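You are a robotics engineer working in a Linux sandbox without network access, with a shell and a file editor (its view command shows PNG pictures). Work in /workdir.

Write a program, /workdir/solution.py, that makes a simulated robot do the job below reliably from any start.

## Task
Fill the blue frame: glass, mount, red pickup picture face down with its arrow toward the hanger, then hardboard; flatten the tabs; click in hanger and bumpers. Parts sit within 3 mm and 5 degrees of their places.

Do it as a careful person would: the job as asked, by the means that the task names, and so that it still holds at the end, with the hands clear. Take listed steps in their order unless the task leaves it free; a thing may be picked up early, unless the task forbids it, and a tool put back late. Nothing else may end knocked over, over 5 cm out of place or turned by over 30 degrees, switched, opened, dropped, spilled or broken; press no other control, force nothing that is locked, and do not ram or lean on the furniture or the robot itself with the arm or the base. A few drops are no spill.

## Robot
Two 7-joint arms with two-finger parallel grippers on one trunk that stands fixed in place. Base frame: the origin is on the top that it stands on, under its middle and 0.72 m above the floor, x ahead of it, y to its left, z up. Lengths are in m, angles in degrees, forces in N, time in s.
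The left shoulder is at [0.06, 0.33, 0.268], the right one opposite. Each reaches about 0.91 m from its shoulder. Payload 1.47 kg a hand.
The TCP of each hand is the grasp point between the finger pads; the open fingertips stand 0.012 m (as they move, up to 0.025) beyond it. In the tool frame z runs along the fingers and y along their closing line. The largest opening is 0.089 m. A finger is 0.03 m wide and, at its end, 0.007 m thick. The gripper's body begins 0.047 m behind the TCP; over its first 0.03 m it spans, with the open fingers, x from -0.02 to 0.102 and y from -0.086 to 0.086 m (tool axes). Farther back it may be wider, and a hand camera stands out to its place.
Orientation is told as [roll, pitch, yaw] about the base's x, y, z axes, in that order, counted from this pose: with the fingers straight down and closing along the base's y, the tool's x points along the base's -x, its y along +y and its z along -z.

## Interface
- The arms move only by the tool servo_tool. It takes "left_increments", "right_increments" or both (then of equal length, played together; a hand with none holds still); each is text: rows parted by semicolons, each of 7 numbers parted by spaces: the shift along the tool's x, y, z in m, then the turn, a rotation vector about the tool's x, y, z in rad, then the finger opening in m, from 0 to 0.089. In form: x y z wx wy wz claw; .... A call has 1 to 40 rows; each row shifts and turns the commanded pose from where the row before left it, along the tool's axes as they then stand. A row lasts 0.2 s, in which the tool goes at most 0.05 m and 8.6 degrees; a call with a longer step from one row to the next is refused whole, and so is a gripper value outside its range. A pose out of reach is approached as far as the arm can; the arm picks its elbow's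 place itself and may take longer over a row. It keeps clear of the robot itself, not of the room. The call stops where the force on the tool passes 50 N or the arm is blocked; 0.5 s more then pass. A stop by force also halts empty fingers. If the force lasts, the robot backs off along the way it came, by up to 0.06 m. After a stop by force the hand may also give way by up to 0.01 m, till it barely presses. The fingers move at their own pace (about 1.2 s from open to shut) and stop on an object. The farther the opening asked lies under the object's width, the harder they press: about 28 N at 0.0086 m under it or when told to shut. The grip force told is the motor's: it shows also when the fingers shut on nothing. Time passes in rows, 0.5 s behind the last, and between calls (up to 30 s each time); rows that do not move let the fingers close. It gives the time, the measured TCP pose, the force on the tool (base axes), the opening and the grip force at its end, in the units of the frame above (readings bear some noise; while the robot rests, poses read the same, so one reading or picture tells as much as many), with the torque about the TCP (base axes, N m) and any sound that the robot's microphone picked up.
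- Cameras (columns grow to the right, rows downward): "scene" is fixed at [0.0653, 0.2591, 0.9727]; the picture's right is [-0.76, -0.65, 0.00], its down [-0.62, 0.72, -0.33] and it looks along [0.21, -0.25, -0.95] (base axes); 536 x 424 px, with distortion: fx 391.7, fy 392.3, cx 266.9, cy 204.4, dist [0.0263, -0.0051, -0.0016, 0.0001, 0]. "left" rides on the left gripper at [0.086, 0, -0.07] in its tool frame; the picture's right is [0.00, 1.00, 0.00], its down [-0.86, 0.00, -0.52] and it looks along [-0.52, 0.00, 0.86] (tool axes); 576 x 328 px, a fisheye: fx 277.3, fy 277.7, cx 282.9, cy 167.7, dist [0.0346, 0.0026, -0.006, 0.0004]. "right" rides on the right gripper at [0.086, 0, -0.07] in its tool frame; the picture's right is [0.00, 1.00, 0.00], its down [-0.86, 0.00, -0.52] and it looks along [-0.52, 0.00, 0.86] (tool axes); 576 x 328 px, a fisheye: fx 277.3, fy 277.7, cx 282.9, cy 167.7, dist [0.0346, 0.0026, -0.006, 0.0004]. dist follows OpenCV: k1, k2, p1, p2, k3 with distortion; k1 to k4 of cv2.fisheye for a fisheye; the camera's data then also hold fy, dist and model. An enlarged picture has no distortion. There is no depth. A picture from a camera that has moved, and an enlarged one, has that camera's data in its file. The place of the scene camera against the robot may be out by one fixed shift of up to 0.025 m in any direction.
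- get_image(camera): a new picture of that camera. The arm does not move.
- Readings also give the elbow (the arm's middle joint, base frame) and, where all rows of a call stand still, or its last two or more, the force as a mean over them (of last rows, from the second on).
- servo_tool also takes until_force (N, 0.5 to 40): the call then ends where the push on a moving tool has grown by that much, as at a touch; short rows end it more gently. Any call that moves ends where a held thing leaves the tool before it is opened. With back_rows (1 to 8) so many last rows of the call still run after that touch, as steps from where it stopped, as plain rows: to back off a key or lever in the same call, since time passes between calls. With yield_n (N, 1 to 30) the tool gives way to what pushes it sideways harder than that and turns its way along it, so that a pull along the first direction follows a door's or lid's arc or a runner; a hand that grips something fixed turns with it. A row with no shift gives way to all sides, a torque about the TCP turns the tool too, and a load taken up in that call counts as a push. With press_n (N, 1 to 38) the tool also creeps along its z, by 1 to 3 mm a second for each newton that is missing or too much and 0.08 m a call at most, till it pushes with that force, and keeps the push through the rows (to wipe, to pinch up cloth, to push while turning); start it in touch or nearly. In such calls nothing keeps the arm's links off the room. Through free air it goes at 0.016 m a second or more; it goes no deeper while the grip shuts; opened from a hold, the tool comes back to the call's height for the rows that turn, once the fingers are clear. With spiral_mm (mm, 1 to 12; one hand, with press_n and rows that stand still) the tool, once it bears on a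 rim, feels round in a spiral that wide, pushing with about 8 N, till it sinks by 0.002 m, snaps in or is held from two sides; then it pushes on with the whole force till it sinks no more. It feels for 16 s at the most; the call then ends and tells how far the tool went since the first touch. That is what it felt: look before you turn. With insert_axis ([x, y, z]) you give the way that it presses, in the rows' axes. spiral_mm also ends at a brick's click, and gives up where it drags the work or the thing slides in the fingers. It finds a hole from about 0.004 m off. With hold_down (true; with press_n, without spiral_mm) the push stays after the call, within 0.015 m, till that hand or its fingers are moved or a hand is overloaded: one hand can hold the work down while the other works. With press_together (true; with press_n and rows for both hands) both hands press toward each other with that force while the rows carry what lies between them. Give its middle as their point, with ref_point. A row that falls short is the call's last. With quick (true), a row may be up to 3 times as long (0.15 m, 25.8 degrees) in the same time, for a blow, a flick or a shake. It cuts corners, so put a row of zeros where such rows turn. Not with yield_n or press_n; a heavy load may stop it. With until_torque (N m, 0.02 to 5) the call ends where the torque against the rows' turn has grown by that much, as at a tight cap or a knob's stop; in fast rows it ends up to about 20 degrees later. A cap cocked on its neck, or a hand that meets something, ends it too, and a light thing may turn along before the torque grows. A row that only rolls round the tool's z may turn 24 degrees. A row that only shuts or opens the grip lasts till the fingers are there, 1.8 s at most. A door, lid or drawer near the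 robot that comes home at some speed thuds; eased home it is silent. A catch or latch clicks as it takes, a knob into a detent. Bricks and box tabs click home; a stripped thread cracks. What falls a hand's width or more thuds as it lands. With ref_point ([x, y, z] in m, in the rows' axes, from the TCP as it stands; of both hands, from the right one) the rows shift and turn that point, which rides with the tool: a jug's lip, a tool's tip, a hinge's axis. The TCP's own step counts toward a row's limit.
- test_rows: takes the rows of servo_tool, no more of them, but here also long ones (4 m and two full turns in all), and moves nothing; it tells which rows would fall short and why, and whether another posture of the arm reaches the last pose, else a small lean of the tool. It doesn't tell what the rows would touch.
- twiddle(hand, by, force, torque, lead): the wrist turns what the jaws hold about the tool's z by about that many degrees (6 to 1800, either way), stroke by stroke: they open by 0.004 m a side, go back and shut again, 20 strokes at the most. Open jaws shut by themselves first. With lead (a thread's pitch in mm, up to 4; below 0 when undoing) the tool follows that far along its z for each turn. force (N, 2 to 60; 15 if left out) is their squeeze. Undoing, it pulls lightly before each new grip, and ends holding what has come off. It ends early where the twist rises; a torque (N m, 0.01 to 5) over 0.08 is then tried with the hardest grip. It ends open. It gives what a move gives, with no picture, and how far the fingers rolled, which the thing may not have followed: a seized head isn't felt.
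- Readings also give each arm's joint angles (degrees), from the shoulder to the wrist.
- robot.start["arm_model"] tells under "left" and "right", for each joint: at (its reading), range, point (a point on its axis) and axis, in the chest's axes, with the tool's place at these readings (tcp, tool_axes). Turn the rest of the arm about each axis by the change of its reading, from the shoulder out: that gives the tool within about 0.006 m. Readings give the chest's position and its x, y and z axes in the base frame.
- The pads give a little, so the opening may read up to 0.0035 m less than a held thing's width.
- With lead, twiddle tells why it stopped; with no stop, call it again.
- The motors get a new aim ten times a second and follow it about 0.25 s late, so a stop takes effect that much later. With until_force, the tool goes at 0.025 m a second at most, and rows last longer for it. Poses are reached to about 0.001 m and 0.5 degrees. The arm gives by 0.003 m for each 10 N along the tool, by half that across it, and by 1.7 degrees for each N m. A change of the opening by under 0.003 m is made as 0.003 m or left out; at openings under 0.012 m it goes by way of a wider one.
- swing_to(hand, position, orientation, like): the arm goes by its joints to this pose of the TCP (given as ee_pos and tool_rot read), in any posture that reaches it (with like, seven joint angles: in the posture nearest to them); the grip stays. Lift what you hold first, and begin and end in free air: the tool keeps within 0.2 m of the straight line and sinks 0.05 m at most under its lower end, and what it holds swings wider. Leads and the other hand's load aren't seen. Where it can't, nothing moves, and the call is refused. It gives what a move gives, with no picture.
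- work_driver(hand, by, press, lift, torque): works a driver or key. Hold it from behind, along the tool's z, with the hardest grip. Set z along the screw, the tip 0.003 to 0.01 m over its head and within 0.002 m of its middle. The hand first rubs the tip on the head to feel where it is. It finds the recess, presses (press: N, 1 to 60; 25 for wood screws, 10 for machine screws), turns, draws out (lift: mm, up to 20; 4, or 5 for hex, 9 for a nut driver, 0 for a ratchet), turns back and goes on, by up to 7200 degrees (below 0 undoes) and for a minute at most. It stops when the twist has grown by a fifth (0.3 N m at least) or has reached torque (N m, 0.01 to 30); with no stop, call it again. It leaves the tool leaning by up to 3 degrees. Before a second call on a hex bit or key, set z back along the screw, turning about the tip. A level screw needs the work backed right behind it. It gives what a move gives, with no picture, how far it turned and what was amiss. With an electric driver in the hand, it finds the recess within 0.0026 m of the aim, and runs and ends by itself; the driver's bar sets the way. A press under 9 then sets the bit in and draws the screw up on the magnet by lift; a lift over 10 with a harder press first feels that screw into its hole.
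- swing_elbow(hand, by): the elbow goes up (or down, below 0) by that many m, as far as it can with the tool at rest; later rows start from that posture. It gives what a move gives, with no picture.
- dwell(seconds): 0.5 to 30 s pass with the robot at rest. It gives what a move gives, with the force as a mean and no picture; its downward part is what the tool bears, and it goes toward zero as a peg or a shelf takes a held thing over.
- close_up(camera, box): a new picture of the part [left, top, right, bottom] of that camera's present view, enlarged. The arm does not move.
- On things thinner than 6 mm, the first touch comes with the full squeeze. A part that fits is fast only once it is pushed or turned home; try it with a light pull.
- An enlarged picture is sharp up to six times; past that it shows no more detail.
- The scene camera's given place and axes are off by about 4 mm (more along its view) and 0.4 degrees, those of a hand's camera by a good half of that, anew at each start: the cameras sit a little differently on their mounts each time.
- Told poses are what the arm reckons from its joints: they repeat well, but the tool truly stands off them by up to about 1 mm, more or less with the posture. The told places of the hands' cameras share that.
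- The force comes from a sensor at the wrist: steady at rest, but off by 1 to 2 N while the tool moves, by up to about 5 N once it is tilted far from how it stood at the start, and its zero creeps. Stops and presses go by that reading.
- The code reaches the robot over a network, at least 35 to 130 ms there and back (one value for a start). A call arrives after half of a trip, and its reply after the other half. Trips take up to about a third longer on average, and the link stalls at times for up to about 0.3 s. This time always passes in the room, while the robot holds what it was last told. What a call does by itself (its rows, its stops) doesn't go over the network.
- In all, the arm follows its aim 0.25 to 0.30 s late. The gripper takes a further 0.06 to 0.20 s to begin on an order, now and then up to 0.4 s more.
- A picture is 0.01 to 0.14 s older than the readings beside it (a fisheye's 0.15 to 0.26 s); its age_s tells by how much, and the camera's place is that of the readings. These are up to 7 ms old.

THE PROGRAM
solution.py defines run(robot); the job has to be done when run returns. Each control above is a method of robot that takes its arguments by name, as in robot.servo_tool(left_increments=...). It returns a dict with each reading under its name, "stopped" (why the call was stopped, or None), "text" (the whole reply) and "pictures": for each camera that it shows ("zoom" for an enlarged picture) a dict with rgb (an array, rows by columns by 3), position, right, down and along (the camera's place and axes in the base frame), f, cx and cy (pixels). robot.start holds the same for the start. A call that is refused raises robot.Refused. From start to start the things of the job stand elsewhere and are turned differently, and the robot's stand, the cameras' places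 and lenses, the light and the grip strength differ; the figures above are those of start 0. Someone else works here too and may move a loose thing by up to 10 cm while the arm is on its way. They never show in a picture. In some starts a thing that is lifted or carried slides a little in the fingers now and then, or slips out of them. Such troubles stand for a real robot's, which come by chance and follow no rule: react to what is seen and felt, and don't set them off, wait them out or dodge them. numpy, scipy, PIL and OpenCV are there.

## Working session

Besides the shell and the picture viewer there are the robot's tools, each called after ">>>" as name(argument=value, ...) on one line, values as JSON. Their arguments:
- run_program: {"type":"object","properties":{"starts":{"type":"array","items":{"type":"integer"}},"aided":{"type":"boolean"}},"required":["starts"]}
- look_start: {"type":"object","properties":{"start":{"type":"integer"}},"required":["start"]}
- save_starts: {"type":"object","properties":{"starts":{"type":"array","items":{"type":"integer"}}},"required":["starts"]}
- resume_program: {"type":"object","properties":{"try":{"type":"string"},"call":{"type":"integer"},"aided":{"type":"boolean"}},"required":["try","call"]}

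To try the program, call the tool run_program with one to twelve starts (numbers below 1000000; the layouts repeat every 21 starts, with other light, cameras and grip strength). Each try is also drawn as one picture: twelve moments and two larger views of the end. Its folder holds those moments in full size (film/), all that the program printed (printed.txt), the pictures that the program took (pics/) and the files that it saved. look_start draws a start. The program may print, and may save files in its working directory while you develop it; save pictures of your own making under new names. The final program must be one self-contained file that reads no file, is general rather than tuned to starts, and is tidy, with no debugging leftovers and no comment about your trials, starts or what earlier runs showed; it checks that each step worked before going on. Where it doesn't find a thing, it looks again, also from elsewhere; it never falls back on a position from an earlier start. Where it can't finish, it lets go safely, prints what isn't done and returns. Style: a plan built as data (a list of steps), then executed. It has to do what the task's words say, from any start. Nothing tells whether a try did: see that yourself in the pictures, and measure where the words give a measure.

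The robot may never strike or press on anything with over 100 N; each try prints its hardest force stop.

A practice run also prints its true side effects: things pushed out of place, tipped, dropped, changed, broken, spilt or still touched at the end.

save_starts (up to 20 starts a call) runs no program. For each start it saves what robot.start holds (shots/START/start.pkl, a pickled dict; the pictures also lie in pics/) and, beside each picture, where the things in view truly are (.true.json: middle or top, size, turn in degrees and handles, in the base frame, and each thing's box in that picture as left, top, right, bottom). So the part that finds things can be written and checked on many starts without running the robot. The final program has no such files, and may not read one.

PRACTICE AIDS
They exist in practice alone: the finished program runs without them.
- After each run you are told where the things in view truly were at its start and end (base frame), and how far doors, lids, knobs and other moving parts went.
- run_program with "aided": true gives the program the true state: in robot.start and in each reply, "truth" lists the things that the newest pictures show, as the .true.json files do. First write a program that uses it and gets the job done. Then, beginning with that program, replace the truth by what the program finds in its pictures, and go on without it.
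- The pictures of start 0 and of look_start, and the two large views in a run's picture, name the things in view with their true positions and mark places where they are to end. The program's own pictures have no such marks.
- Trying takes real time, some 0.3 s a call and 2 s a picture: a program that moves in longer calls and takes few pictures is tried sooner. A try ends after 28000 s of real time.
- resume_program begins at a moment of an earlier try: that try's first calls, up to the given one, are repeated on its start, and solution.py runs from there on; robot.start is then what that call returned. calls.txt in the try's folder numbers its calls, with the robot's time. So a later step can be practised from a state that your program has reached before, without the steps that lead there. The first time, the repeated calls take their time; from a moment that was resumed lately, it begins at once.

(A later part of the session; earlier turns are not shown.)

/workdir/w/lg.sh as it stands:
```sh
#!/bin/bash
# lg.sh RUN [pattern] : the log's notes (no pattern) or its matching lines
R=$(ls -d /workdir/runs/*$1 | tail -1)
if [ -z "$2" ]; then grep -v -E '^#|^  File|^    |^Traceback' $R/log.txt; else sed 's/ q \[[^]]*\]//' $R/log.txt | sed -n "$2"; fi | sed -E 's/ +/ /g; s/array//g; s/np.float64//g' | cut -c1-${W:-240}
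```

```bash
cd /workdir; w/lg.sh 030_start0 '/^#35[2-9]/p;/^#36[0-2]/p;/TOP/p;/PEG/p;/PRESS/p;/FOUND/p' | cut -c1-200; grep -h -E '^(PEG|LEVEL|PRESS)' runs/030_start{1,11,16,17}/log.txt | sed -E 's/ +/ /g' | tr '\n' ';' | sed 's/LEVEL/\nL/g' | cut -c1-150; echo; w/lg.sh 030_start8 | grep -E '^TAB'; w/lg.sh 030_start3 | grep -E 'SPOTS|FOUND'; w/lg.sh 030_start17 | sed -n '/STEP 12/,$p' | grep -v -E 'HELD|HOLE|TOP|PRESS|PEG|LEVEL'| cut -c1-170
```

```text
FOUND hanger 90 [ 391.02 -159.14 5.92] -6 {0: 56, 90: 119, 180: 74}
PEG [ 0.11 -0.31] 1.0 6.0 sight 42
#352 554 se l [309.5 151. 82.2] [ 0 -1 179] F [ 0.6 0.6 -0.8] w 26.4 
#353 555 se l [309.6 151. 82.1] [ 0 -1 179] F [ 0.3 0.5 -0.7] w 0.0 
#354 556 sw l [309.3 151.4 78.6] [ 0 0 179] F [ 0.4 0.1 -0.7] w 0.0 
#356 557 se l [308.9 150.5 61.4] [ 0 0 179] F [ 0.4 0.2 -0.6] w 0.0 
#357 559 se l [309.5 150.9 52.8] [ 0 0 179] F [0.3 0.6 0.2] w 0.0 {'until_force': 3.0} TOUCH 
TOP -0.9
#358 560 se l [309.7 150.9 51.9] [ 0 0 179] F [-6.8 6.1 21.8] w 0.0 
#359 561 se l [309.9 150.9 51.9] [ 0 0 179] F [-8.9 7.6 27.5] w 0.0 
PRESS 30 [-8.9 7.6 27.5] 0
#360 563 se l [310.1 150.7 52.3] [ 0 0 179] F [-0.5 1.2 3.6] w 0.0 stopped in row 6 (left hand): the force on the tool passed its limit at 53 N (the readings are from after the stop); the commanded po
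#361 564 se l [309.7 150.6 91.8] [ 0 0 179] F [ 0.1 0.5 -0.7] w 0.0 
#362 568 sw l [269.2 247. 325.5] [ 0 10 90] F [ 0.5 0.3 -0.6] w 0.0 
FOUND hanger 0 [309.85 150.94 19.3 ] -1 {0: 111, 90: 69, 180: 88}
FOUND hanger 0 [308.15 74.04 20.1 ] 0 {0: 111, 90: 75, 180: 90}

L -0.2;PEG [-0.31 -0.51] 2.1 5.1 sight 44;PRESS 30 [-10.2 -10.6 29.2] 1;
L 0.1;PEG [-0.33 0.4 ] 4.5 4.5 sight 64;PRESS 30 [-9. -7.3 27.8] 1;
L 0.3;PEG [0.5 0.02] 2.8 5.1 sight 44;PRESS 30 [ -8.8 -11.2 27.3] 1;
L 0.6;PEG [-0.2 -0.04] 4.8 4.8 sight 45;PRESS 30 [ -4.7 -11.6 28.1] 1;
L 0.1;PEG [-0.38 -0.43] 4.5 4.5 sight 40;PRESS 30 [-4.4 -9. 27.1] 1;
L -2.1;PEG [-0.1 0.7] 2.4 5.4 sight 52;PRESS 30 [ -7.8 -12.4 31.6] 1;
L -1.7;PEG [ 0.02 -0.08] 4.5 4.5 sight 41;PRESS 30 [ -6. -12. 29.4] 1;
L 4.2;PEG [-0.3 0.21] 2.6 5.1 sight 40;PRESS 30 [-6.6 -9.2 28.4] 1;
L 1.9;PEG [-0.15 -0.16] 4.4 4.4 sight 43;PRESS 30 [-6.7 9.6 28.5] 1;
L 0.1;PEG [0.04 0.26] 1.0 4.9 sight 41;PRESS 30 [-7.1 -8.7 28.5] 1;
L -0.4;PEG [ 0.31 -0.37] 4.9 4.9 sight 42;PRESS 30 [-8.4 -8.7 28.1] 1;
L 0.2;PEG [-0.23 0.13] 4.7 4.7 sight 54;PRESS 30 [-9.2 -6.1 28.5] 1;
L -0.3;PEG [-0.43 -0.07] 4.5 4.5 sight 52;PRESS 30 [ -8.1 -10.9 28.4] 1;
L -0.7;PEG [-0.22 -0.44] 4.5 4.5 sight 41;PRESS 30 [-5.7 9.7 28.3] 1;
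L 0.4;PEG [ 0.41 -0.1 ] 1.9 5.0 sight 43;PRESS 30 [-4.5 11.5 28.2] 1;
L -2.0;PEG [-0.34 -0.21] 4.7 4.7 sight 41;PRESS 30 [ -8.1 -10.5 27.9] 1;
L 0.1;PEG [ 0.42 -0.4 ] 4.7 4.7 sight 54;PRESS 30 [-7.7 10.2 29.4] 1;
L 0.5;PEG [-0.39 -0.44] 4.5 4.5 sight 41;PRESS 30 [ -9. -11.3 28.4] 1;
L 0.2;PEG [0.39 0.25] 4.6 4.6 sight 55;PRESS 30 [ -5.2 -10.6 28.4] 1;

TABS [0.01, 0.03, 0.03, 0.01, 0.01, 0.09]
TAB 3 (0, 0, 15) 20 2.4 [-3.2 -6.6 28.6]
TAB 3 (0, 0, 15) 38 2.4 [-2.8 -6.4 28. ]
TAB 1 (0, 0, 0) 20 -0.3 [-1.8 -4.7 26.4]
TAB 2 (0, 0, 0) 20 -0.2 [-1.2 -4.3 28.2]
TABS [0.01, 1.77, 2.1, 2.14, 0.02, 0.08]
TAB 5 (0, 0, 0) 20 -0.1 [-2.8 6.5 28.8]
TAB 4 (0, 0, 0) 20 -0.1 [-1.4 4.6 26.7]
TAB 0 (0, 0, 0) 20 -0.3 [-2.4 3.1 28.6]
TABS [1.52, 1.79, 2.08, 2.13, 2.04, 1.67]
TABS [1.52, 1.78, 2.1, 2.12, 2.05, 1.68]
TAB 3 (0, 0, 15) 20 2.3 [-4.4 -7.4 27.4]
TAB 3 (0, 0, 15) 38 2.3 [-3.3 -7.1 26.4]
TABS [1.51, 1.78, 2.11, 2.14, 2.05, 1.66]
TABS [1.5, 1.78, 2.12, 2.16, 2.05, 1.69]
TABS [1.52, 1.79, 2.1, 2.16, 2.06, 1.68]
TAB 3 (0, 0, 15) 20 2.5 [-4. -7.1 26.5]
TAB 3 (0, 0, 15) 38 2.4 [-3. -8.7 29.4]
TABS [1.51, 1.78, 2.08, 2.12, 2.05, 1.65]
TABS [1.5, 1.78, 2.12, 2.16, 2.06, 1.66]
TABS [1.52, 1.76, 2.13, 2.15, 2.05, 1.68]
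TAB 3 (0, 0, 15) 20 2.2 [-4.3 -7. 28.6]
TAB 3 (0, 0, 15) 38 2.5 [-3.4 -6.5 28.1]
TABS [1.52, 1.77, 2.1, 2.13, 2.04, 1.67]
TABS [1.53, 1.79, 2.12, 2.15, 2.08, 1.68]
SPOTS bumper [([177, 37, 0], 0.91), ([292, -309, 0], 0.8), ([380, -149, 0], 0.78), ([426, -147, 0], 0.7), ([288, -179, 0], 0.42), ([247, 380, 0], 0.36)]
SPOTS hanger [([130, -247, 0], 0.15), ([-30, -100, 0], 0.07), ([306, 167, 0], 0.06)]
FOUND hanger 90 [ 119.35 -234.09 6.08] 106 {0: 29, 90: 34, 180: 25}
SPOTS bumper [([380, -147, 0], 0.87), ([426, -143, 0], 0.86), ([178, 38, 0], 0.82), ([292, -309, 0], 0.8), ([227, -238, 0], 0.43), ([163, -486, 0], 0.33)]
SPOTS hanger [([130, -248, 0], 0.08), ([306, 171, 0], 0.07), ([15, -142, 0], 0.05)]
FOUND hanger 90 [ 121.86 -242.72 6.13] 106 {0: 37, 90: 47, 180: 38}
STEP 12 click in the bumper 2 call 390 t 660.1
FOUND bumper 0 [ 267.53 -353.64 6.3 ] 0 {0: 35, 90: 12, 180: 30}
HOVER right bumper 38 [ 0.12 -0.09 0. 0. 0. 0. ]
DOWN [ 0.14 -0.15 0.55 -0.2 -0.1 -0. ]
WIDTH 0.0
TROUBLE the fingers did not close on the bumper call 414 ['click_in', 'fetch_part', 'pick_part', 'with_either_arm', '<lambda>', 'take']
SPOTS bumper [([186, -155, 0], 1.0), ([211, -378, 0], 0.87), ([314, -398, 0], 0.76), ([226, -238, 0], 0.42), ([161, -487, 0], 0.32)]
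SPOTS hanger [([13, -141, 0], 0.05), ([167, -88, 0], 0.05)]
FOUND bumper 0 [ 188.79 -156.2 6.3 ] 0 {0: 36, 90: 13, 180: 30}
HOVER right bumper 32 [-0.23 -0.04 0. 0. 0. 0. ]
DOWN [-0.22 -0.15 0.13 0. 0. -0. ]
WIDTH 13.6
STEP 13 click in the bumper 3 call 481 t 797.1
FOUND bumper 0 [ 212.7 -375.85 6.52] 0 {0: 33, 90: 14, 180: 28}
HOVER right bumper 36 [ 0.37 -0.11 0. 0. 0. 0. ]
DOWN [-0.25 -0.27 0.37 0.13 0.1 0.1 ]
WIDTH 13.6
STEP 14 click in the bumper 4 call 525 t 855.6
FOUND bumper 90 [ 319.08 -399.53 7.87] -112 {0: 18, 90: 30, 180: 17}
HOVER right bumper 36 [-0.28 0. -0.34 0. -0.18 -0. ]
DOWN [ -0.28 0.29 -22.49 -0.1 -0. 0.08]
HOVER right bumper 31 [-0.32 0. 0.06 -0. -0.18 -0. ]
DOWN [ -0.5 0.43 -21.89 0.1 0.1 0.08]
HOVER right bumper 31 [-0. 0. 0.16 0. 0.21 0. ]
DOWN [ -0.02 -0.49 -21.89 0.1 -0. -0.21]
HOVER right bumper 39 [-0.13 0. -0.35 -0. 0.09 0. ]
DOWN [ -0.18 0.49 -21.69 0.2 0.1 -0.23]
HOVER left bumper 33 [-0.38 0. 0.41 0. -0.22 -0. ]
DOWN [ -0.69 -0.22 -19.66 -0.01 -0.1 0.22]
TROUBLE the bumper is out of the fingers' reach call 572 ['click_in', 'fetch_part', 'pick_part']
SPOTS bumper [([314, -398, 0], 0.75), ([226, -238, 0], 0.46), ([227, -190, 0], 0.31)]
SPOTS hanger [([311, 174, 0], 0.07), ([15, -142, 0], 0.05)]
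FOUND bumper 90 [ 318.91 -399.06 7.7 ] -112 {0: 17, 90: 36, 180: 16}
HOVER right bumper 37 [-0.12 0. -0.78 0. 0.56 0. ]
DOWN [ 0.05 0.23 -22.56 0. -0.1 0.15]
HOVER right bumper 31 [ 0.02 0. -0.11 0. -0.41 -0. ]
DOWN [ 0.08 0.07 -22.16 0. 0.1 -0.22]
HOVER right bumper 31 [0.03 0. 0.31 0. 0.19 0. ]
DOWN [ 0.38 -0.35 -22.06 0. 0.1 -0.03]
HOVER right bumper 38 [ 0.15 0. -0.7 0. 0.05 0. ]
DOWN [ 0.24 0.09 -22.06 0. 0.1 -0.07]
HOVER left bumper 33 [-0.16 0. -0.18 0. -0.23 -0. ]
DOWN [ -0.23 0.01 -18.19 0.16 0. 0.15]
TROUBLE the bumper is out of the fingers' reach call 638 ['click_in', 'fetch_part', 'pick_part']
SPOTS bumper [([315, -398, 0], 0.76), ([226, -238, 0], 0.43), ([228, -190, 0], 0.32)]
SPOTS hanger [([311, 174, 0], 0.07), ([15, -142, 0], 0.05)]
FOUND bumper 90 [ 319. -399.15 7.47] -112 {0: 16, 90: 36, 180: 16}
HOVER right bumper 34 [ 0.1 0. -0.22 0. -1.11 -0. ]
DOWN [ 0.34 0.3 -22.49 -0. 0.1 0.08]
HOVER right bumper 29 [-0.01 0. -0.09 0. 0.17 0. ]
DOWN [ -0.17 -0.49 -22.09 0.3 -0. -0.05]
HOVER right bumper 29 [0.01 0. 0.13 0. 0.28 0. ]
DOWN [ -0.03 -0.19 -22.49 -0.1 0.2 0.23]
HOVER right bumper 36 [-0.06 0. -0.46 -0. 0.51 0. ]
TROUBLE the right hand was stopped: stopped in row 6 (right hand): the force on the tool passed its limit at 50 N (the readings are from after the stop); the commanded po
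SPOTS bumper [([315, -398, 0], 0.78), ([226, -238, 0], 0.43), ([228, -190, 0], 0.32)]
SPOTS hanger [([311, 173, 0], 0.07), ([14, -142, 0], 0.06)]
FOUND bumper 90 [ 319.08 -399.02 7.52] -112 {0: 18, 90: 32, 180: 16}
HOVER right bumper 36 [ 0.16 0. -0.25 0. -0.49 -0. ]
DOWN [ -0.41 -0.1 -22.44 -0.1 -0.1 0.08]
HOVER right bumper 30 [ 0.35 0. 0.02 0. -0.89 -0. ]
DOWN [ -0.23 -0.21 -22.14 0. -0.2 0.08]
HOVER right bumper 29 [-0.36 0. -0.03 0. 0.14 0. ]
DOWN [ -0.04 -0.5 -22.24 0.2 0. 0.22]
HOVER right bumper 38 [ 0.19 0. -0.27 0. 0.2 0. ]
DOWN [ -0.12 0.36 -14.54 -0.1 0.1 0.32]
HOVER left bumper 33 [ 0.2 0. -0.01 0. -0.58 -0. ]
DOWN [ -0.81 -1.25 -15.56 -0.18 0. -0.19]
TROUBLE the bumper is out of the fingers' reach call 757 ['click_in', 'fetch_part', 'pick_part']
END calls 757
```

```bash
cd /workdir; wc -l w/*.py | tail -40; cat w/core.py
```

```text
    45 w/base.py
    15 w/build.py
    31 w/c1.py
    12 w/c2.py
   247 w/core.py
    47 w/dev.py
    23 w/e1.py
    24 w/e10.py
    47 w/e11.py
    34 w/e12.py
    23 w/e2.py
    24 w/e3.py
    24 w/e4.py
    17 w/e5.py
    41 w/e6.py
    13 w/e7.py
    18 w/e8.py
    17 w/e9.py
    48 w/final.py
   309 w/job.py
    19 w/kin.py
    50 w/m1.py
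     9 w/m2.py
    16 w/m3.py
    21 w/m4.py
    22 w/main_dev.py
    48 w/mock.py
    21 w/mont.py
    17 w/mont2.py
    33 w/off.py
   288 w/parts.py
    16 w/pk.py
   341 w/see.py
    11 w/sm.py
     9 w/t1.py
    12 w/tile.py
    11 w/x1.py
     9 w/x2.py
    27 w/x3.py
  2672 total
import collections
import contextlib
import itertools
import math
import time

import cv2
import numpy as np
from scipy.ndimage import gaussian_filter1d, maximum_filter1d
from scipy.optimize import least_squares
from scipy.spatial.distance import cdist
from scipy.spatial.transform import Rotation

# --------------------------------------------------------------------------- poses
X, Y, Z = np.eye(3)
TOOL_DOWN = np.diag([-1.0, 1.0, -1.0])


class Trouble(Exception):
    """A step did not work."""


class NoWay(Trouble):
    """An arm cannot get to a place."""


def unit(v):
    return np.asarray(v, float) / np.linalg.norm(v)


def wrap(degrees):
    return (degrees + 180.0) % 360.0 - 180.0


def azimuth(v):
    return math.degrees(math.atan2(v[1], v[0]))


def heading(degrees):
    return np.array([math.cos(math.radians(degrees)), math.sin(math.radians(degrees)), 0.0])


def spin(vector):
    """The rotation matrix of a rotation vector."""
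    return cv2.Rodrigues(np.asarray(vector, float))[0]


def turn(axis, degrees):
    return spin(np.asarray(axis, float) * math.radians(degrees))


def rotvec(rotation):
    return Rotation.from_matrix(rotation).as_rotvec()


def pose(place=(0, 0, 0), rotation=np.eye(3)):
    result = np.eye(4)
    result[:3, :3], result[:3, 3] = rotation, place
    return result


def nudge(six):
    return pose(six[:3], spin(six[3:6]))


def inverse(a):
    return pose(-a[:3, :3].T @ a[:3, 3], a[:3, :3].T)


def apply(a, points):
    return np.asarray(points, float) @ a[:3, :3].T + a[:3, 3]


def shifted(a, by):
    return pose(a[:3, 3] + by, a[:3, :3])


def at_height(a, z):
    return pose([a[0, 3], a[1, 3], z], a[:3, :3])


def turned(a, axis, degrees, about):
    rotation = turn(axis, degrees)
    return pose(about + rotation @ (a[:3, 3] - about), rotation @ a[:3, :3])


def basis(y, z):
    """The rotation with these y and z axes."""
    return np.array([np.cross(y, z), y, z]).T


def placed(rotation, local, place):
    """The pose with this rotation that puts its own point `local` at `place`."""
    return pose(np.asarray(place, float) - rotation @ np.asarray(local, float), rotation)


def downward(yaw, pitch=0.0, roll=0.0):
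    """Fingers down, the camera looking toward `yaw`; a positive pitch steepens its view."""
    return turn(Z, yaw) @ turn(Y, pitch) @ turn(X, roll) @ TOOL_DOWN


def gap(a, b):
    """Distance and angle (degrees) between two poses."""
    return np.linalg.norm(a[:3, 3] - b[:3, 3]), math.degrees(np.linalg.norm(rotvec(a[:3, :3].T @ b[:3, :3])))


def between(a, b, step, degrees):
    """Even steps from pose a (left out) to pose b."""
    distance, angle = gap(a, b)
    count = max(1, math.ceil(distance / step - 1e-6), math.ceil(angle / degrees - 1e-6))
    whole = rotvec(a[:3, :3].T @ b[:3, :3])
    return [pose(a[:3, 3] + (b[:3, 3] - a[:3, 3]) * s, a[:3, :3] @ spin(whole * s))
            for s in np.arange(1, count + 1) / count]


# --------------------------------------------------------------------------- pictures
CAMERA_MOUNT = pose([0.086, 0.0, -0.07], turn(Y, -31.2) @ turn(Z, 90))


class View:
    """A picture with the camera that took it."""

    def __init__(self, picture, correction=np.eye(4)):
        self.rgb = np.asarray(picture["rgb"])
        axes = np.array([picture["right"], picture["down"], picture["along"]], float).T
        self.told = pose(picture["position"], Rotation.from_matrix(axes).as_matrix())
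        self.camera = self.told @ correction
        self.lens = np.array([[picture["f"], 0, picture["cx"]],
                              [0, picture.get("fy", picture["f"]), picture["cy"]], [0, 0, 1.0]])
        self.model = picture.get("model")
        self.dist = np.array(picture["dist"], float) if self.model else None
        self.free = np.ones(self.rgb.shape[:2], np.uint8)

    @property
    def eye(self):
        return self.camera[:3, 3]

    def project(self, points, camera=None):
        points = np.asarray(points, float)
        local = apply(inverse(self.camera if camera is None else camera), points.reshape(-1, 3))
        flat = local[:, :2] / np.maximum(local[:, 2:], 1e-4)
        radius = np.maximum(np.linalg.norm(flat, axis=1, keepdims=True), 1e-9)
        if self.model == "fisheye":
            angle = np.arctan(radius)
            flat = flat / radius * angle * np.polyval([*self.dist[::-1], 1], angle ** 2)
        elif self.model:
            flat = flat * np.polyval([self.dist[1], self.dist[0], 1], np.minimum(radius, 1.5) ** 2)
        return (flat * np.diag(self.lens)[:2] + self.lens[:2, 2]).reshape(points.shape[:-1] + (2,))

    def ray(self, pixels):
        pixels = np.asarray(pixels, float)
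        flat = pixels.reshape(-1, 1, 2)
        if self.model == "fisheye":
            flat = cv2.fisheye.undistortPoints(flat, self.lens, self.dist)
        else:
            flat = cv2.undistortPoints(flat, self.lens, self.dist)
        rays = np.c_[flat.reshape(-1, 2), np.ones(len(flat))] @ self.camera[:3, :3].T
        return (rays / np.linalg.norm(rays, axis=1, keepdims=True)).reshape(pixels.shape[:-1] + (3,))

    def on_plane(self, pixels, point, normal=Z):
        rays = self.ray(pixels)
        return self.eye + rays * (((point - self.eye) @ normal) / (rays @ normal))[..., None]

    def leave_out(self, balls):
        """Marks what lies behind these balls (x, y, z, radius) as unseen."""
        for ball in balls:
            middle, radius = self.project(ball[:3]), 1.3 * ball[3] * self.scale(ball[:3])
            if 0 < radius < 400 and np.abs(middle).max() < 2000:
                cv2.circle(self.free, middle.astype(int).tolist(), int(radius), 0, -1)
        return self

    def inside(self, pixels, margin=2):
        bounded = np.clip(pixels, margin, np.array(self.free.shape[::-1]) - 1 - margin)
        return np.all(bounded == pixels, axis=-1) & (self.free[bounded[..., 1].astype(int), bounded[..., 0].astype(int)] > 0)

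    def sample(self, pixels):
        """Colours at a two-dimensional array of pixels."""
        pixels = np.asarray(pixels, np.float32)
        return cv2.remap(self.rgb.astype(np.float32), pixels[..., 0], pixels[..., 1], cv2.INTER_LINEAR,
                         borderMode=cv2.BORDER_REPLICATE)

    def scale(self, point):
        """Pixels to the metre at a point."""
        return self.lens[0, 0] / apply(inverse(self.camera), point)[2]


# --------------------------------------------------------------------------- kinematics
class Chain:
    """One arm's kinematics, from the robot's own model."""

    def __init__(self, model, chest):
        self.zero = np.array(model["at"], float)
        self.limits = np.array(model["range"], float)
        self.points = apply(chest, model["point"])
        self.axes = np.array([unit(a) for a in model["axis"]]) @ chest[:3, :3].T
        self.tool = chest @ pose(model["tcp"], Rotation.from_matrix(np.array(model["tool_axes"]).T).as_matrix())

    def forward(self, joints):
        """The tool's pose, and a point on each joint's axis with that axis."""
        rotation, shift, points, axes = np.eye(3), np.zeros(3), [], []
        for point, axis, angle in zip(self.points, self.axes, np.radians(joints - self.zero)):
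            points.append(rotation @ point + shift)
            axes.append(rotation @ axis)
            rotation = rotation @ spin(axis * angle)
            shift = points[-1] - rotation @ point
        return pose(shift, rotation) @ self.tool, np.array(points), np.array(axes)

    def solve(self, joints, target, rounds, free=np.ones(7)):
        """The least change of the free joints that reaches the target, or None."""
        joints = np.array(joints, float)
        for _ in range(rounds):
            tool, points, axes = self.forward(joints)
            error = np.r_[target[:3, 3] - tool[:3, 3], 0.3 * rotvec(target[:3, :3] @ tool[:3, :3].T)]
            if np.linalg.norm(error) < 5e-4:
                return joints
            jacobian = np.vstack([np.cross(axes, tool[:3, 3] - points).T, 0.3 * axes.T]) * free
            change = jacobian.T @ np.linalg.solve(jacobian @ jacobian.T + 1e-5 * np.eye(6), error)
            joints += np.degrees(change) * min(1.0, 0.6 / np.abs(change).max())
        return None

    def room(self, joints):
        """Degrees left to the nearest joint limit."""
        return min((joints - self.limits[:, 0]).min(), (self.limits[:, 1] - joints).min())

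    def follow(self, joints, path):
        """The postures that the servo takes along a path of poses, or None where it would fall short."""
        postures, here = [], self.forward(joints)[0]
        for target in path:
            for here in between(here, target, 0.025, 10.0):
                before, joints = joints, self.solve(joints, here, 6)
                if joints is None or self.room(joints) < 3 or np.abs(joints - before).max() > 35:
                    return None
                postures.append(joints)
        return postures

    def postures(self, target):
        """Elbow-up postures that reach a pose."""
        found = []
        wrist = apply(target, [0, 0, -0.25]) - self.points[0]
        for swivel in (0, 20, -20):
            seed = np.array([azimuth(wrist) * self.axes[0][2] - 0.8 * swivel, -10, swivel, 125, 0, 70, 0.0])
            tool = self.forward(seed)[0]
            seed[6] = np.degrees(rotvec(target[:3, :3] @ tool[:3, :3].T) @ self.forward(seed)[2][6])
            joints = self.solve(seed, target, 30, np.array([1, 1, 0, 1, 1, 1, 1.0]))
            if joints is not None and self.room(wrap(joints)) > 4:
                found.append(wrap(joints))
        return found
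```

```bash
cd /workdir; cat w/arm.py
```

```text
# --------------------------------------------------------------------------- bulk
OPEN = 0.088
CLUTTER = 0.04
STIFFNESS = 3600
ROBOT_BODY = [(pose([0.0, 0.0, 0.05]), np.array([0.05, 0.05, 0.05])),
              (pose([0.0, 0.0, 0.5]), np.array([0.03, 0.03, 0.5]))]
COVERS = {"bumper": np.array([[0, 0, 0.003, 0.009]]),
          "hanger": np.array([[x, 0, 0.002, 0.009] for x in (-0.016, 0, 0.016)]),
          **dict.fromkeys(THICKNESS, np.array([[x, 0, z, 0.004] for x in np.linspace(-0.09, 0.09, 9)
                                               for z in np.linspace(-0.13, 0, 7)]))}


def fingertip(opening):
    """How far the fingertips stand beyond the TCP."""
    return 0.0115 + 0.055 * (math.sqrt(1 - (opening / 0.11 - 0.148) ** 2) - 0.75)


def fingers(opening):
    """The fingers as a shape in the tool's frame."""
    return Shape(0.01, *(slab(0.03, 0.012, -0.05, fingertip(opening), (0, side * (opening / 2 + 0.006))) for side in (1, -1)))


def mirrored(balls):
    return np.vstack([balls, np.array(balls) * [1, -1, 1, 1]])


def finger_balls(opening):
    """Balls (x, y, z, radius) in the tool's frame that cover the fingers."""
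    tip, side = fingertip(opening), opening / 2
    return mirrored([(x, side + 0.0035, tip - 0.0035, 0.0035) for x in (-0.0115, -0.004, 0.004, 0.0115)] +
                    [(x, side + 0.007, tip - back, 0.008) for x in (-0.007, 0.007) for back in (0.014, 0.027, 0.04)] +
                    [(0, side + 0.018, tip - 0.058, 0.019)])


def hand_balls(opening):
    """Balls that cover the gripper's body and its camera."""
    return np.vstack([mirrored([(0, 0.035 + 0.35 * opening, -0.065, 0.02), (0, 0.025, -0.1, 0.038)]),
                      [(0, 0, -0.145, 0.045), (0.086, 0, -0.07, 0.02), (0.052, 0, -0.085, 0.015)]])


def moved_balls(a, balls):
    return np.c_[apply(a, balls[:, :3]), balls[:, 3]]


def ball_row(start, end, radius, count):
    return np.c_[np.linspace(start, end, count), np.full(count, radius)]


def ball_gap(some, others):
    return (cdist(some[:, :3], others[:, :3]) - some[:, 3:] - others[:, 3]).min()


def box_gap(balls, boxes):
    """The least gap between the balls and the boxes (pose, half size)."""
    gaps = [np.linalg.norm(np.maximum(np.abs((balls[:, :3] - at[:3, 3]) @ at[:3, :3]) - half, 0), axis=1) - balls[:, 3]
            for at, half in boxes]
    return np.min(gaps) if gaps else 1.0


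def lowest_beside(balls):
    """How low the balls come to the left and right of the bench's working part."""
    return np.min((balls[:, 2] - balls[:, 3])[np.abs(balls[:, 1]) + balls[:, 3] > 0.58], initial=1.0)


# --------------------------------------------------------------------------- arms
class Arm:
    """One arm with its hand and camera."""

    def __init__(self, cell, side):
        self.cell, self.robot, self.side = cell, cell.robot, side
        start = self.robot.start
        self.chain = Chain(start["arm_model"][side], pose(start["chest position"], np.array(start["chest axes"]).T))
        self.shoulder = self.chain.points[0]
        self.sign = np.sign(self.shoulder[1])
        self.rest = pose([0.43, 1.15 * self.shoulder[1], 0.33], downward(180))
        self.aim = self.tool
        self.opening = min(OPEN, self.width)
        self.correction = np.eye(4)
        self.holds, self.held = None, None

    # ---- readings
    def reading(self, name):
        return np.array(self.cell.readings[f"{self.side}_{name}"], float)

    @property
    def tool(self):
        angles = Rotation.from_euler("xyz", self.reading("tool_rot"), degrees=True)
        return pose(self.reading("ee_pos"), angles.as_matrix() @ TOOL_DOWN)

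    @property
    def joints(self):
        return self.reading("joint angles")

    @property
    def width(self):
        return float(self.reading("grip_width"))

    @property
    def force(self):
        return self.reading("contact_force")

    @property
    def load(self):
        """Balls in the tool's frame that cover what the hand holds."""
        return moved_balls(self.held, COVERS[self.holds]) if self.holds else np.zeros((0, 4))

    @property
    def other(self):
        return self.cell.right if self is self.cell.left else self.cell.left

    # ---- planning
    def bulk(self, joints, opening):
        """Balls that cover the upper arm, the arm from the elbow to the hand, and the fingers."""
        tool, points, axes = self.chain.forward(joints)
        along = unit(axes[4] * (axes[4] @ (points[4] - points[3])))
        upper = np.vstack([ball_row(points[0], points[2], 0.07, 5), [[*points[0], 0.095]]])
        lower = np.vstack([[[*points[3], 0.09], [*points[4], 0.07]],
                           ball_row(points[4] - 0.32 * along, points[4] - 0.07 * along, 0.065, 5),
                           ball_row(apply(tool, [0, 0, -0.25]), apply(tool, [0, 0, -0.19]), 0.052, 2),
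                           moved_balls(tool, hand_balls(opening))])
        return upper, lower, moved_balls(tool, finger_balls(opening))

    def clear_of(self, opening, spare=(), load=True, other=None, margin=0.004, floor=-1.0):
        """A test of postures: is the arm off the bench, the robot and all things but the spared ones?"""
        boxes = [box for name, box in self.cell.things.items() if name not in spare]
        partner = np.vstack(self.other.bulk(*(other or (self.other.joints, self.other.opening)))[:2])
        load = self.load if load else self.load[:0]
        beside = min(0.4, lowest_beside(np.vstack(self.bulk(self.joints, opening)[:2])) - 0.02)

        def clear(joints):
            upper, lower, tips = self.bulk(joints, opening)
            tips = np.vstack([tips, moved_balls(self.chain.forward(joints)[0], load)])
            links, outer = np.vstack([upper, lower]), np.vstack([lower, tips])
            return ((lower[:, 2] - lower[:, 3]).min() > CLUTTER and (tips[:, 2] - tips[:, 3]).min() > floor
                    and lowest_beside(links) > beside and box_gap(links, boxes) > 0.004 + margin and box_gap(tips, boxes) > margin
                    and box_gap(np.vstack([upper, outer]), ROBOT_BODY) > 0.006 and ball_gap(outer, self.cell.bases) > 0.006
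                    and ball_gap(outer[2:], upper[-1:]) > -0.025 and ball_gap(np.vstack([upper, outer]), partner) > margin)
        return clear

    def can_follow(self, joints, path, clear):
        postures = self.chain.follow(joints, path)
        return postures is not None and all(map(clear, postures))

    def posture_for(self, path, clear):
        """A posture at the path's first pose from which the servo can follow it in the clear, or None."""
        for joints in self.chain.postures(path[0]):
            if clear(joints) and self.can_follow(joints, path[1:], clear):
                return joints
        return None

    def route(self, target, joints):
        """Poses to rise to, to swing to (with its posture) and to come down to, or None."""
        here = self.aim
        near, far = self.clear_of(self.opening, margin=0.0), self.clear_of(self.opening, margin=0.012, floor=CLUTTER)

        def ways_up(start, posture):
            yield start, posture
            for lift in (0.04, 0.1, 0.18, 0.28):
                for way in (Z, unit(Z - start[:3, 2] + 0.8 * heading(azimuth(start[:3, 3] - self.shoulder)))):
                    postures = self.chain.follow(posture, [shifted(start, way * lift)])
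                    if postures and (not near(posture) or all(map(near, postures[1:]))):
                        yield shifted(start, way * lift), postures[-1]
                        break
        outs = [(at, q) for at, q in ways_up(here, self.joints) if far(q)]
        overs = [(at, q) for at, q in ways_up(target, joints) if far(q) and self.chain.room(q) > 10]
        pairs = sorted(itertools.product(outs, overs), key=lambda pair: pair[0][0][2, 3] + pair[1][0][2, 3])
        for (out, first), (over, last) in pairs:
            count = 3 + int(np.abs(last - first).max() / 4)
            if all(map(far, np.linspace(first, last, count))):
                return out, over, last
        return None

    # ---- moving
    def rows(self, path):
        text, here = [], self.aim
        for there in path:
            step = inverse(here) @ there
            text.append(" ".join(f"{v:.6f}" for v in (*step[:3, 3], *rotvec(step[:3, :3]), self.opening)))
            here = there
        return {f"{self.side}_increments": "; ".join(text)}

    def steps(self, targets, step, degrees=7.5):
        path = [self.aim]
        for target in targets:
            path += between(path[-1], target, step, degrees)
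        return path[1:]

    def play(self, path, **options):
        """Runs a row to each pose; gives why the servo stopped, or None."""
        for first in range(0, len(path), 40):
            rows = path[first:first + 40]
            stopped = self.cell.note(self.robot.servo_tool(**self.rows(rows), **options))
            self.aim = self.tool if stopped else rows[-1]
            if stopped:
                return stopped
        return None

    def move(self, *targets, step=0.035):
        """Moves through free air."""
        stopped = self.play(self.steps(targets, step))
        distance, angle = gap(self.tool, self.aim)
        if stopped or distance > 0.005 or angle > 2.5:
            self.aim = self.tool
            raise Trouble(f"the {self.side} hand did not get through: {stopped or 'it fell short'}")

    def settle(self, target, local):
        """Moves to a pose, and on sideways till the readings put a point of the tool where that pose has it."""
        self.move(target, step=0.015)
        for allowed in (0.0004, 0.0005, 0.0006, 0.0007, 0.0008):
            error = (apply(target, local) - apply(self.tool, local)) * [1, 1, 0]
            if np.linalg.norm(error) < allowed:
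                break
            self.move(shifted(self.aim, 0.6 * error))

    def feel(self, *targets, force=3.0, step=0.002):
        """Moves slowly till something is touched; tells whether it was."""
        stopped = self.play(self.steps(targets, step), until_force=force)
        if stopped and "as much as was asked" not in stopped:
            raise Trouble(f"the {self.side} hand was stopped: {stopped}")
        return bool(stopped)

    def press(self, force, **options):
        """From a touch, keeps pushing straight down with a force while the tool sinks."""
        self.play([self.aim] * 7, press_n=force, insert_axis=(-self.aim[2, :3]).tolist(), **options)

    def bear_down(self, force):
        """From a touch, pushes straight down till the hand bears that force."""
        start, idle = self.aim, self.force[2]
        for _ in range(6):
            missing = force + idle - self.force[2]
            if missing < 3 or start[2, 3] - self.aim[2, 3] > 0.025:
                break
            if self.play(self.steps([shifted(self.aim, -Z * missing / STIFFNESS)], 0.002)):
                raise Trouble(f"the {self.side} hand pushed too hard")

    def back_off(self, by):
        """Leaves a contact, in which the commanded pose may lie deeper than the tool."""
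        self.play(self.steps([shifted(self.aim, by)], 0.012))
        if gap(self.tool, self.aim)[0] > 0.0015:
            self.aim = self.tool

    def grip(self, opening):
        if opening != self.opening:
            self.opening = opening
            self.play([self.aim])

    def reaches(self, *targets):
        return "fall short" not in self.robot.test_rows(**self.rows(self.steps(targets, 0.02)[:40]))["text"]

    def swing(self, target, joints):
        angles = Rotation.from_matrix(target[:3, :3] @ TOOL_DOWN.T).as_euler("xyz", degrees=True)
        try:
            stopped = self.cell.note(self.robot.swing_to(hand=self.side, position=target[:3, 3].tolist(),
                                                         orientation=angles.tolist(), like=joints.tolist()))
        except self.robot.Refused:
            return False
        self.aim = self.tool if stopped else target
        if stopped:
            raise Trouble(f"the {self.side} arm was stopped: {stopped}")
        return True

    def travel(self, target, joints):
        """Goes to a pose in a given posture by a free way; tells whether there was one."""
        route = self.route(target, joints)
        if route is None:
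            return False
        out, over, posture = route
        if out is not self.aim:
            self.move(out)
        if not self.swing(over, posture):
            return False
        if over is not target:
            if not self.reaches(target):
                return False
            self.move(target)
        return True

    def approach(self, options, plan, clear):
        """Goes to the start of the path that `plan` makes of the first workable option; gives that option."""
        for option in options:
            path = plan(option)
            joints = self.posture_for(path, clear)
            if joints is not None and self.travel(path[0], joints) and (len(path) == 1 or self.reaches(*path[1:])):
                return option
        raise NoWay(f"the {self.side} hand finds no free way")

    def park(self):
        if gap(self.aim, self.rest)[0] > 0.01:
            self.approach((0, 0.05, 0.1), lambda lift: [shifted(self.rest, Z * lift)], self.clear_of(self.opening))

    # ---- looking
    def wide(self):
        time.sleep(0.25)
        return View(self.robot.get_image(camera=self.side)["pictures"][self.side], self.correction)

    def zoom(self, point, radius):
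        """An enlarged picture of a ball around a point."""
        lens = self.cell.lenses[self.side]
        camera = self.tool @ CAMERA_MOUNT @ self.correction
        middle = lens.project(point, camera)
        half = np.clip(lens.lens[0, 0] * math.atan2(radius, np.linalg.norm(point - camera[:3, 3])), 28, 160)
        middle = np.clip(middle, half, np.array(lens.rgb.shape[1::-1]) - half)
        box = [int(round(v)) for v in (*(middle - half), *(middle + half))]
        time.sleep(0.25)
        return View(self.robot.close_up(camera=self.side, box=box)["pictures"]["zoom"], self.correction)

    def look(self, point, radius, distance, angles, aside=0.0):
        """Pictures a place from the first of the (yaw, pitch) that the arm can take."""
        sight = apply(CAMERA_MOUNT, np.array([aside, -0.14, 0.99]) * distance)
        screens = np.vstack([self.cell.bases, *self.other.bulk(self.other.joints, self.other.opening)[:2]])

        def open_sight(at):
            line = ball_row(point, apply(at, CAMERA_MOUNT[:3, 3]), 0.008, 20)[2:]
            return ball_gap(line, screens) > 0 and box_gap(line, ROBOT_BODY) > 0
        self.approach(filter(open_sight, (placed(downward(*angle), sight, point) for angle in angles)), lambda at: [at],
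                      self.clear_of(self.opening, margin=0.012, floor=CLUTTER))
        return self.zoom(point, radius).leave_out(np.vstack([moved_balls(self.tool, finger_balls(self.opening)), screens]))


class Cell:
    """The robot and what is known of the things around it."""

    def __init__(self, robot):
        self.robot, self.readings = robot, robot.start
        self.things = {}
        self.clicks = 0
        self.left, self.right = self.arms = Arm(self, "left"), Arm(self, "right")
        self.bases = np.vstack([ball_row(arm.shoulder * [1, 1, 0], arm.shoulder, 0.062, 10) for arm in self.arms])
        self.lenses = {side: View(robot.start["pictures"][side]) for side in ("left", "right")}

    def note(self, reply):
        self.readings = reply
        self.clicks += any(sound in str(reply.get("heard", "")) for sound in ("snap", "click"))
        return reply["stopped"]

    def nearest_first(self, point):
        return sorted(self.arms, key=lambda arm: np.linalg.norm(point - arm.shoulder))

    def with_either_arm(self, point, action):
        """Does something at a place with the nearer arm, or with the other where that finds no way."""
        near, far = self.nearest_first(point)
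        with contextlib.suppress(NoWay):
            far.park()
            return action(near)
        near.park()
        return action(far)
```

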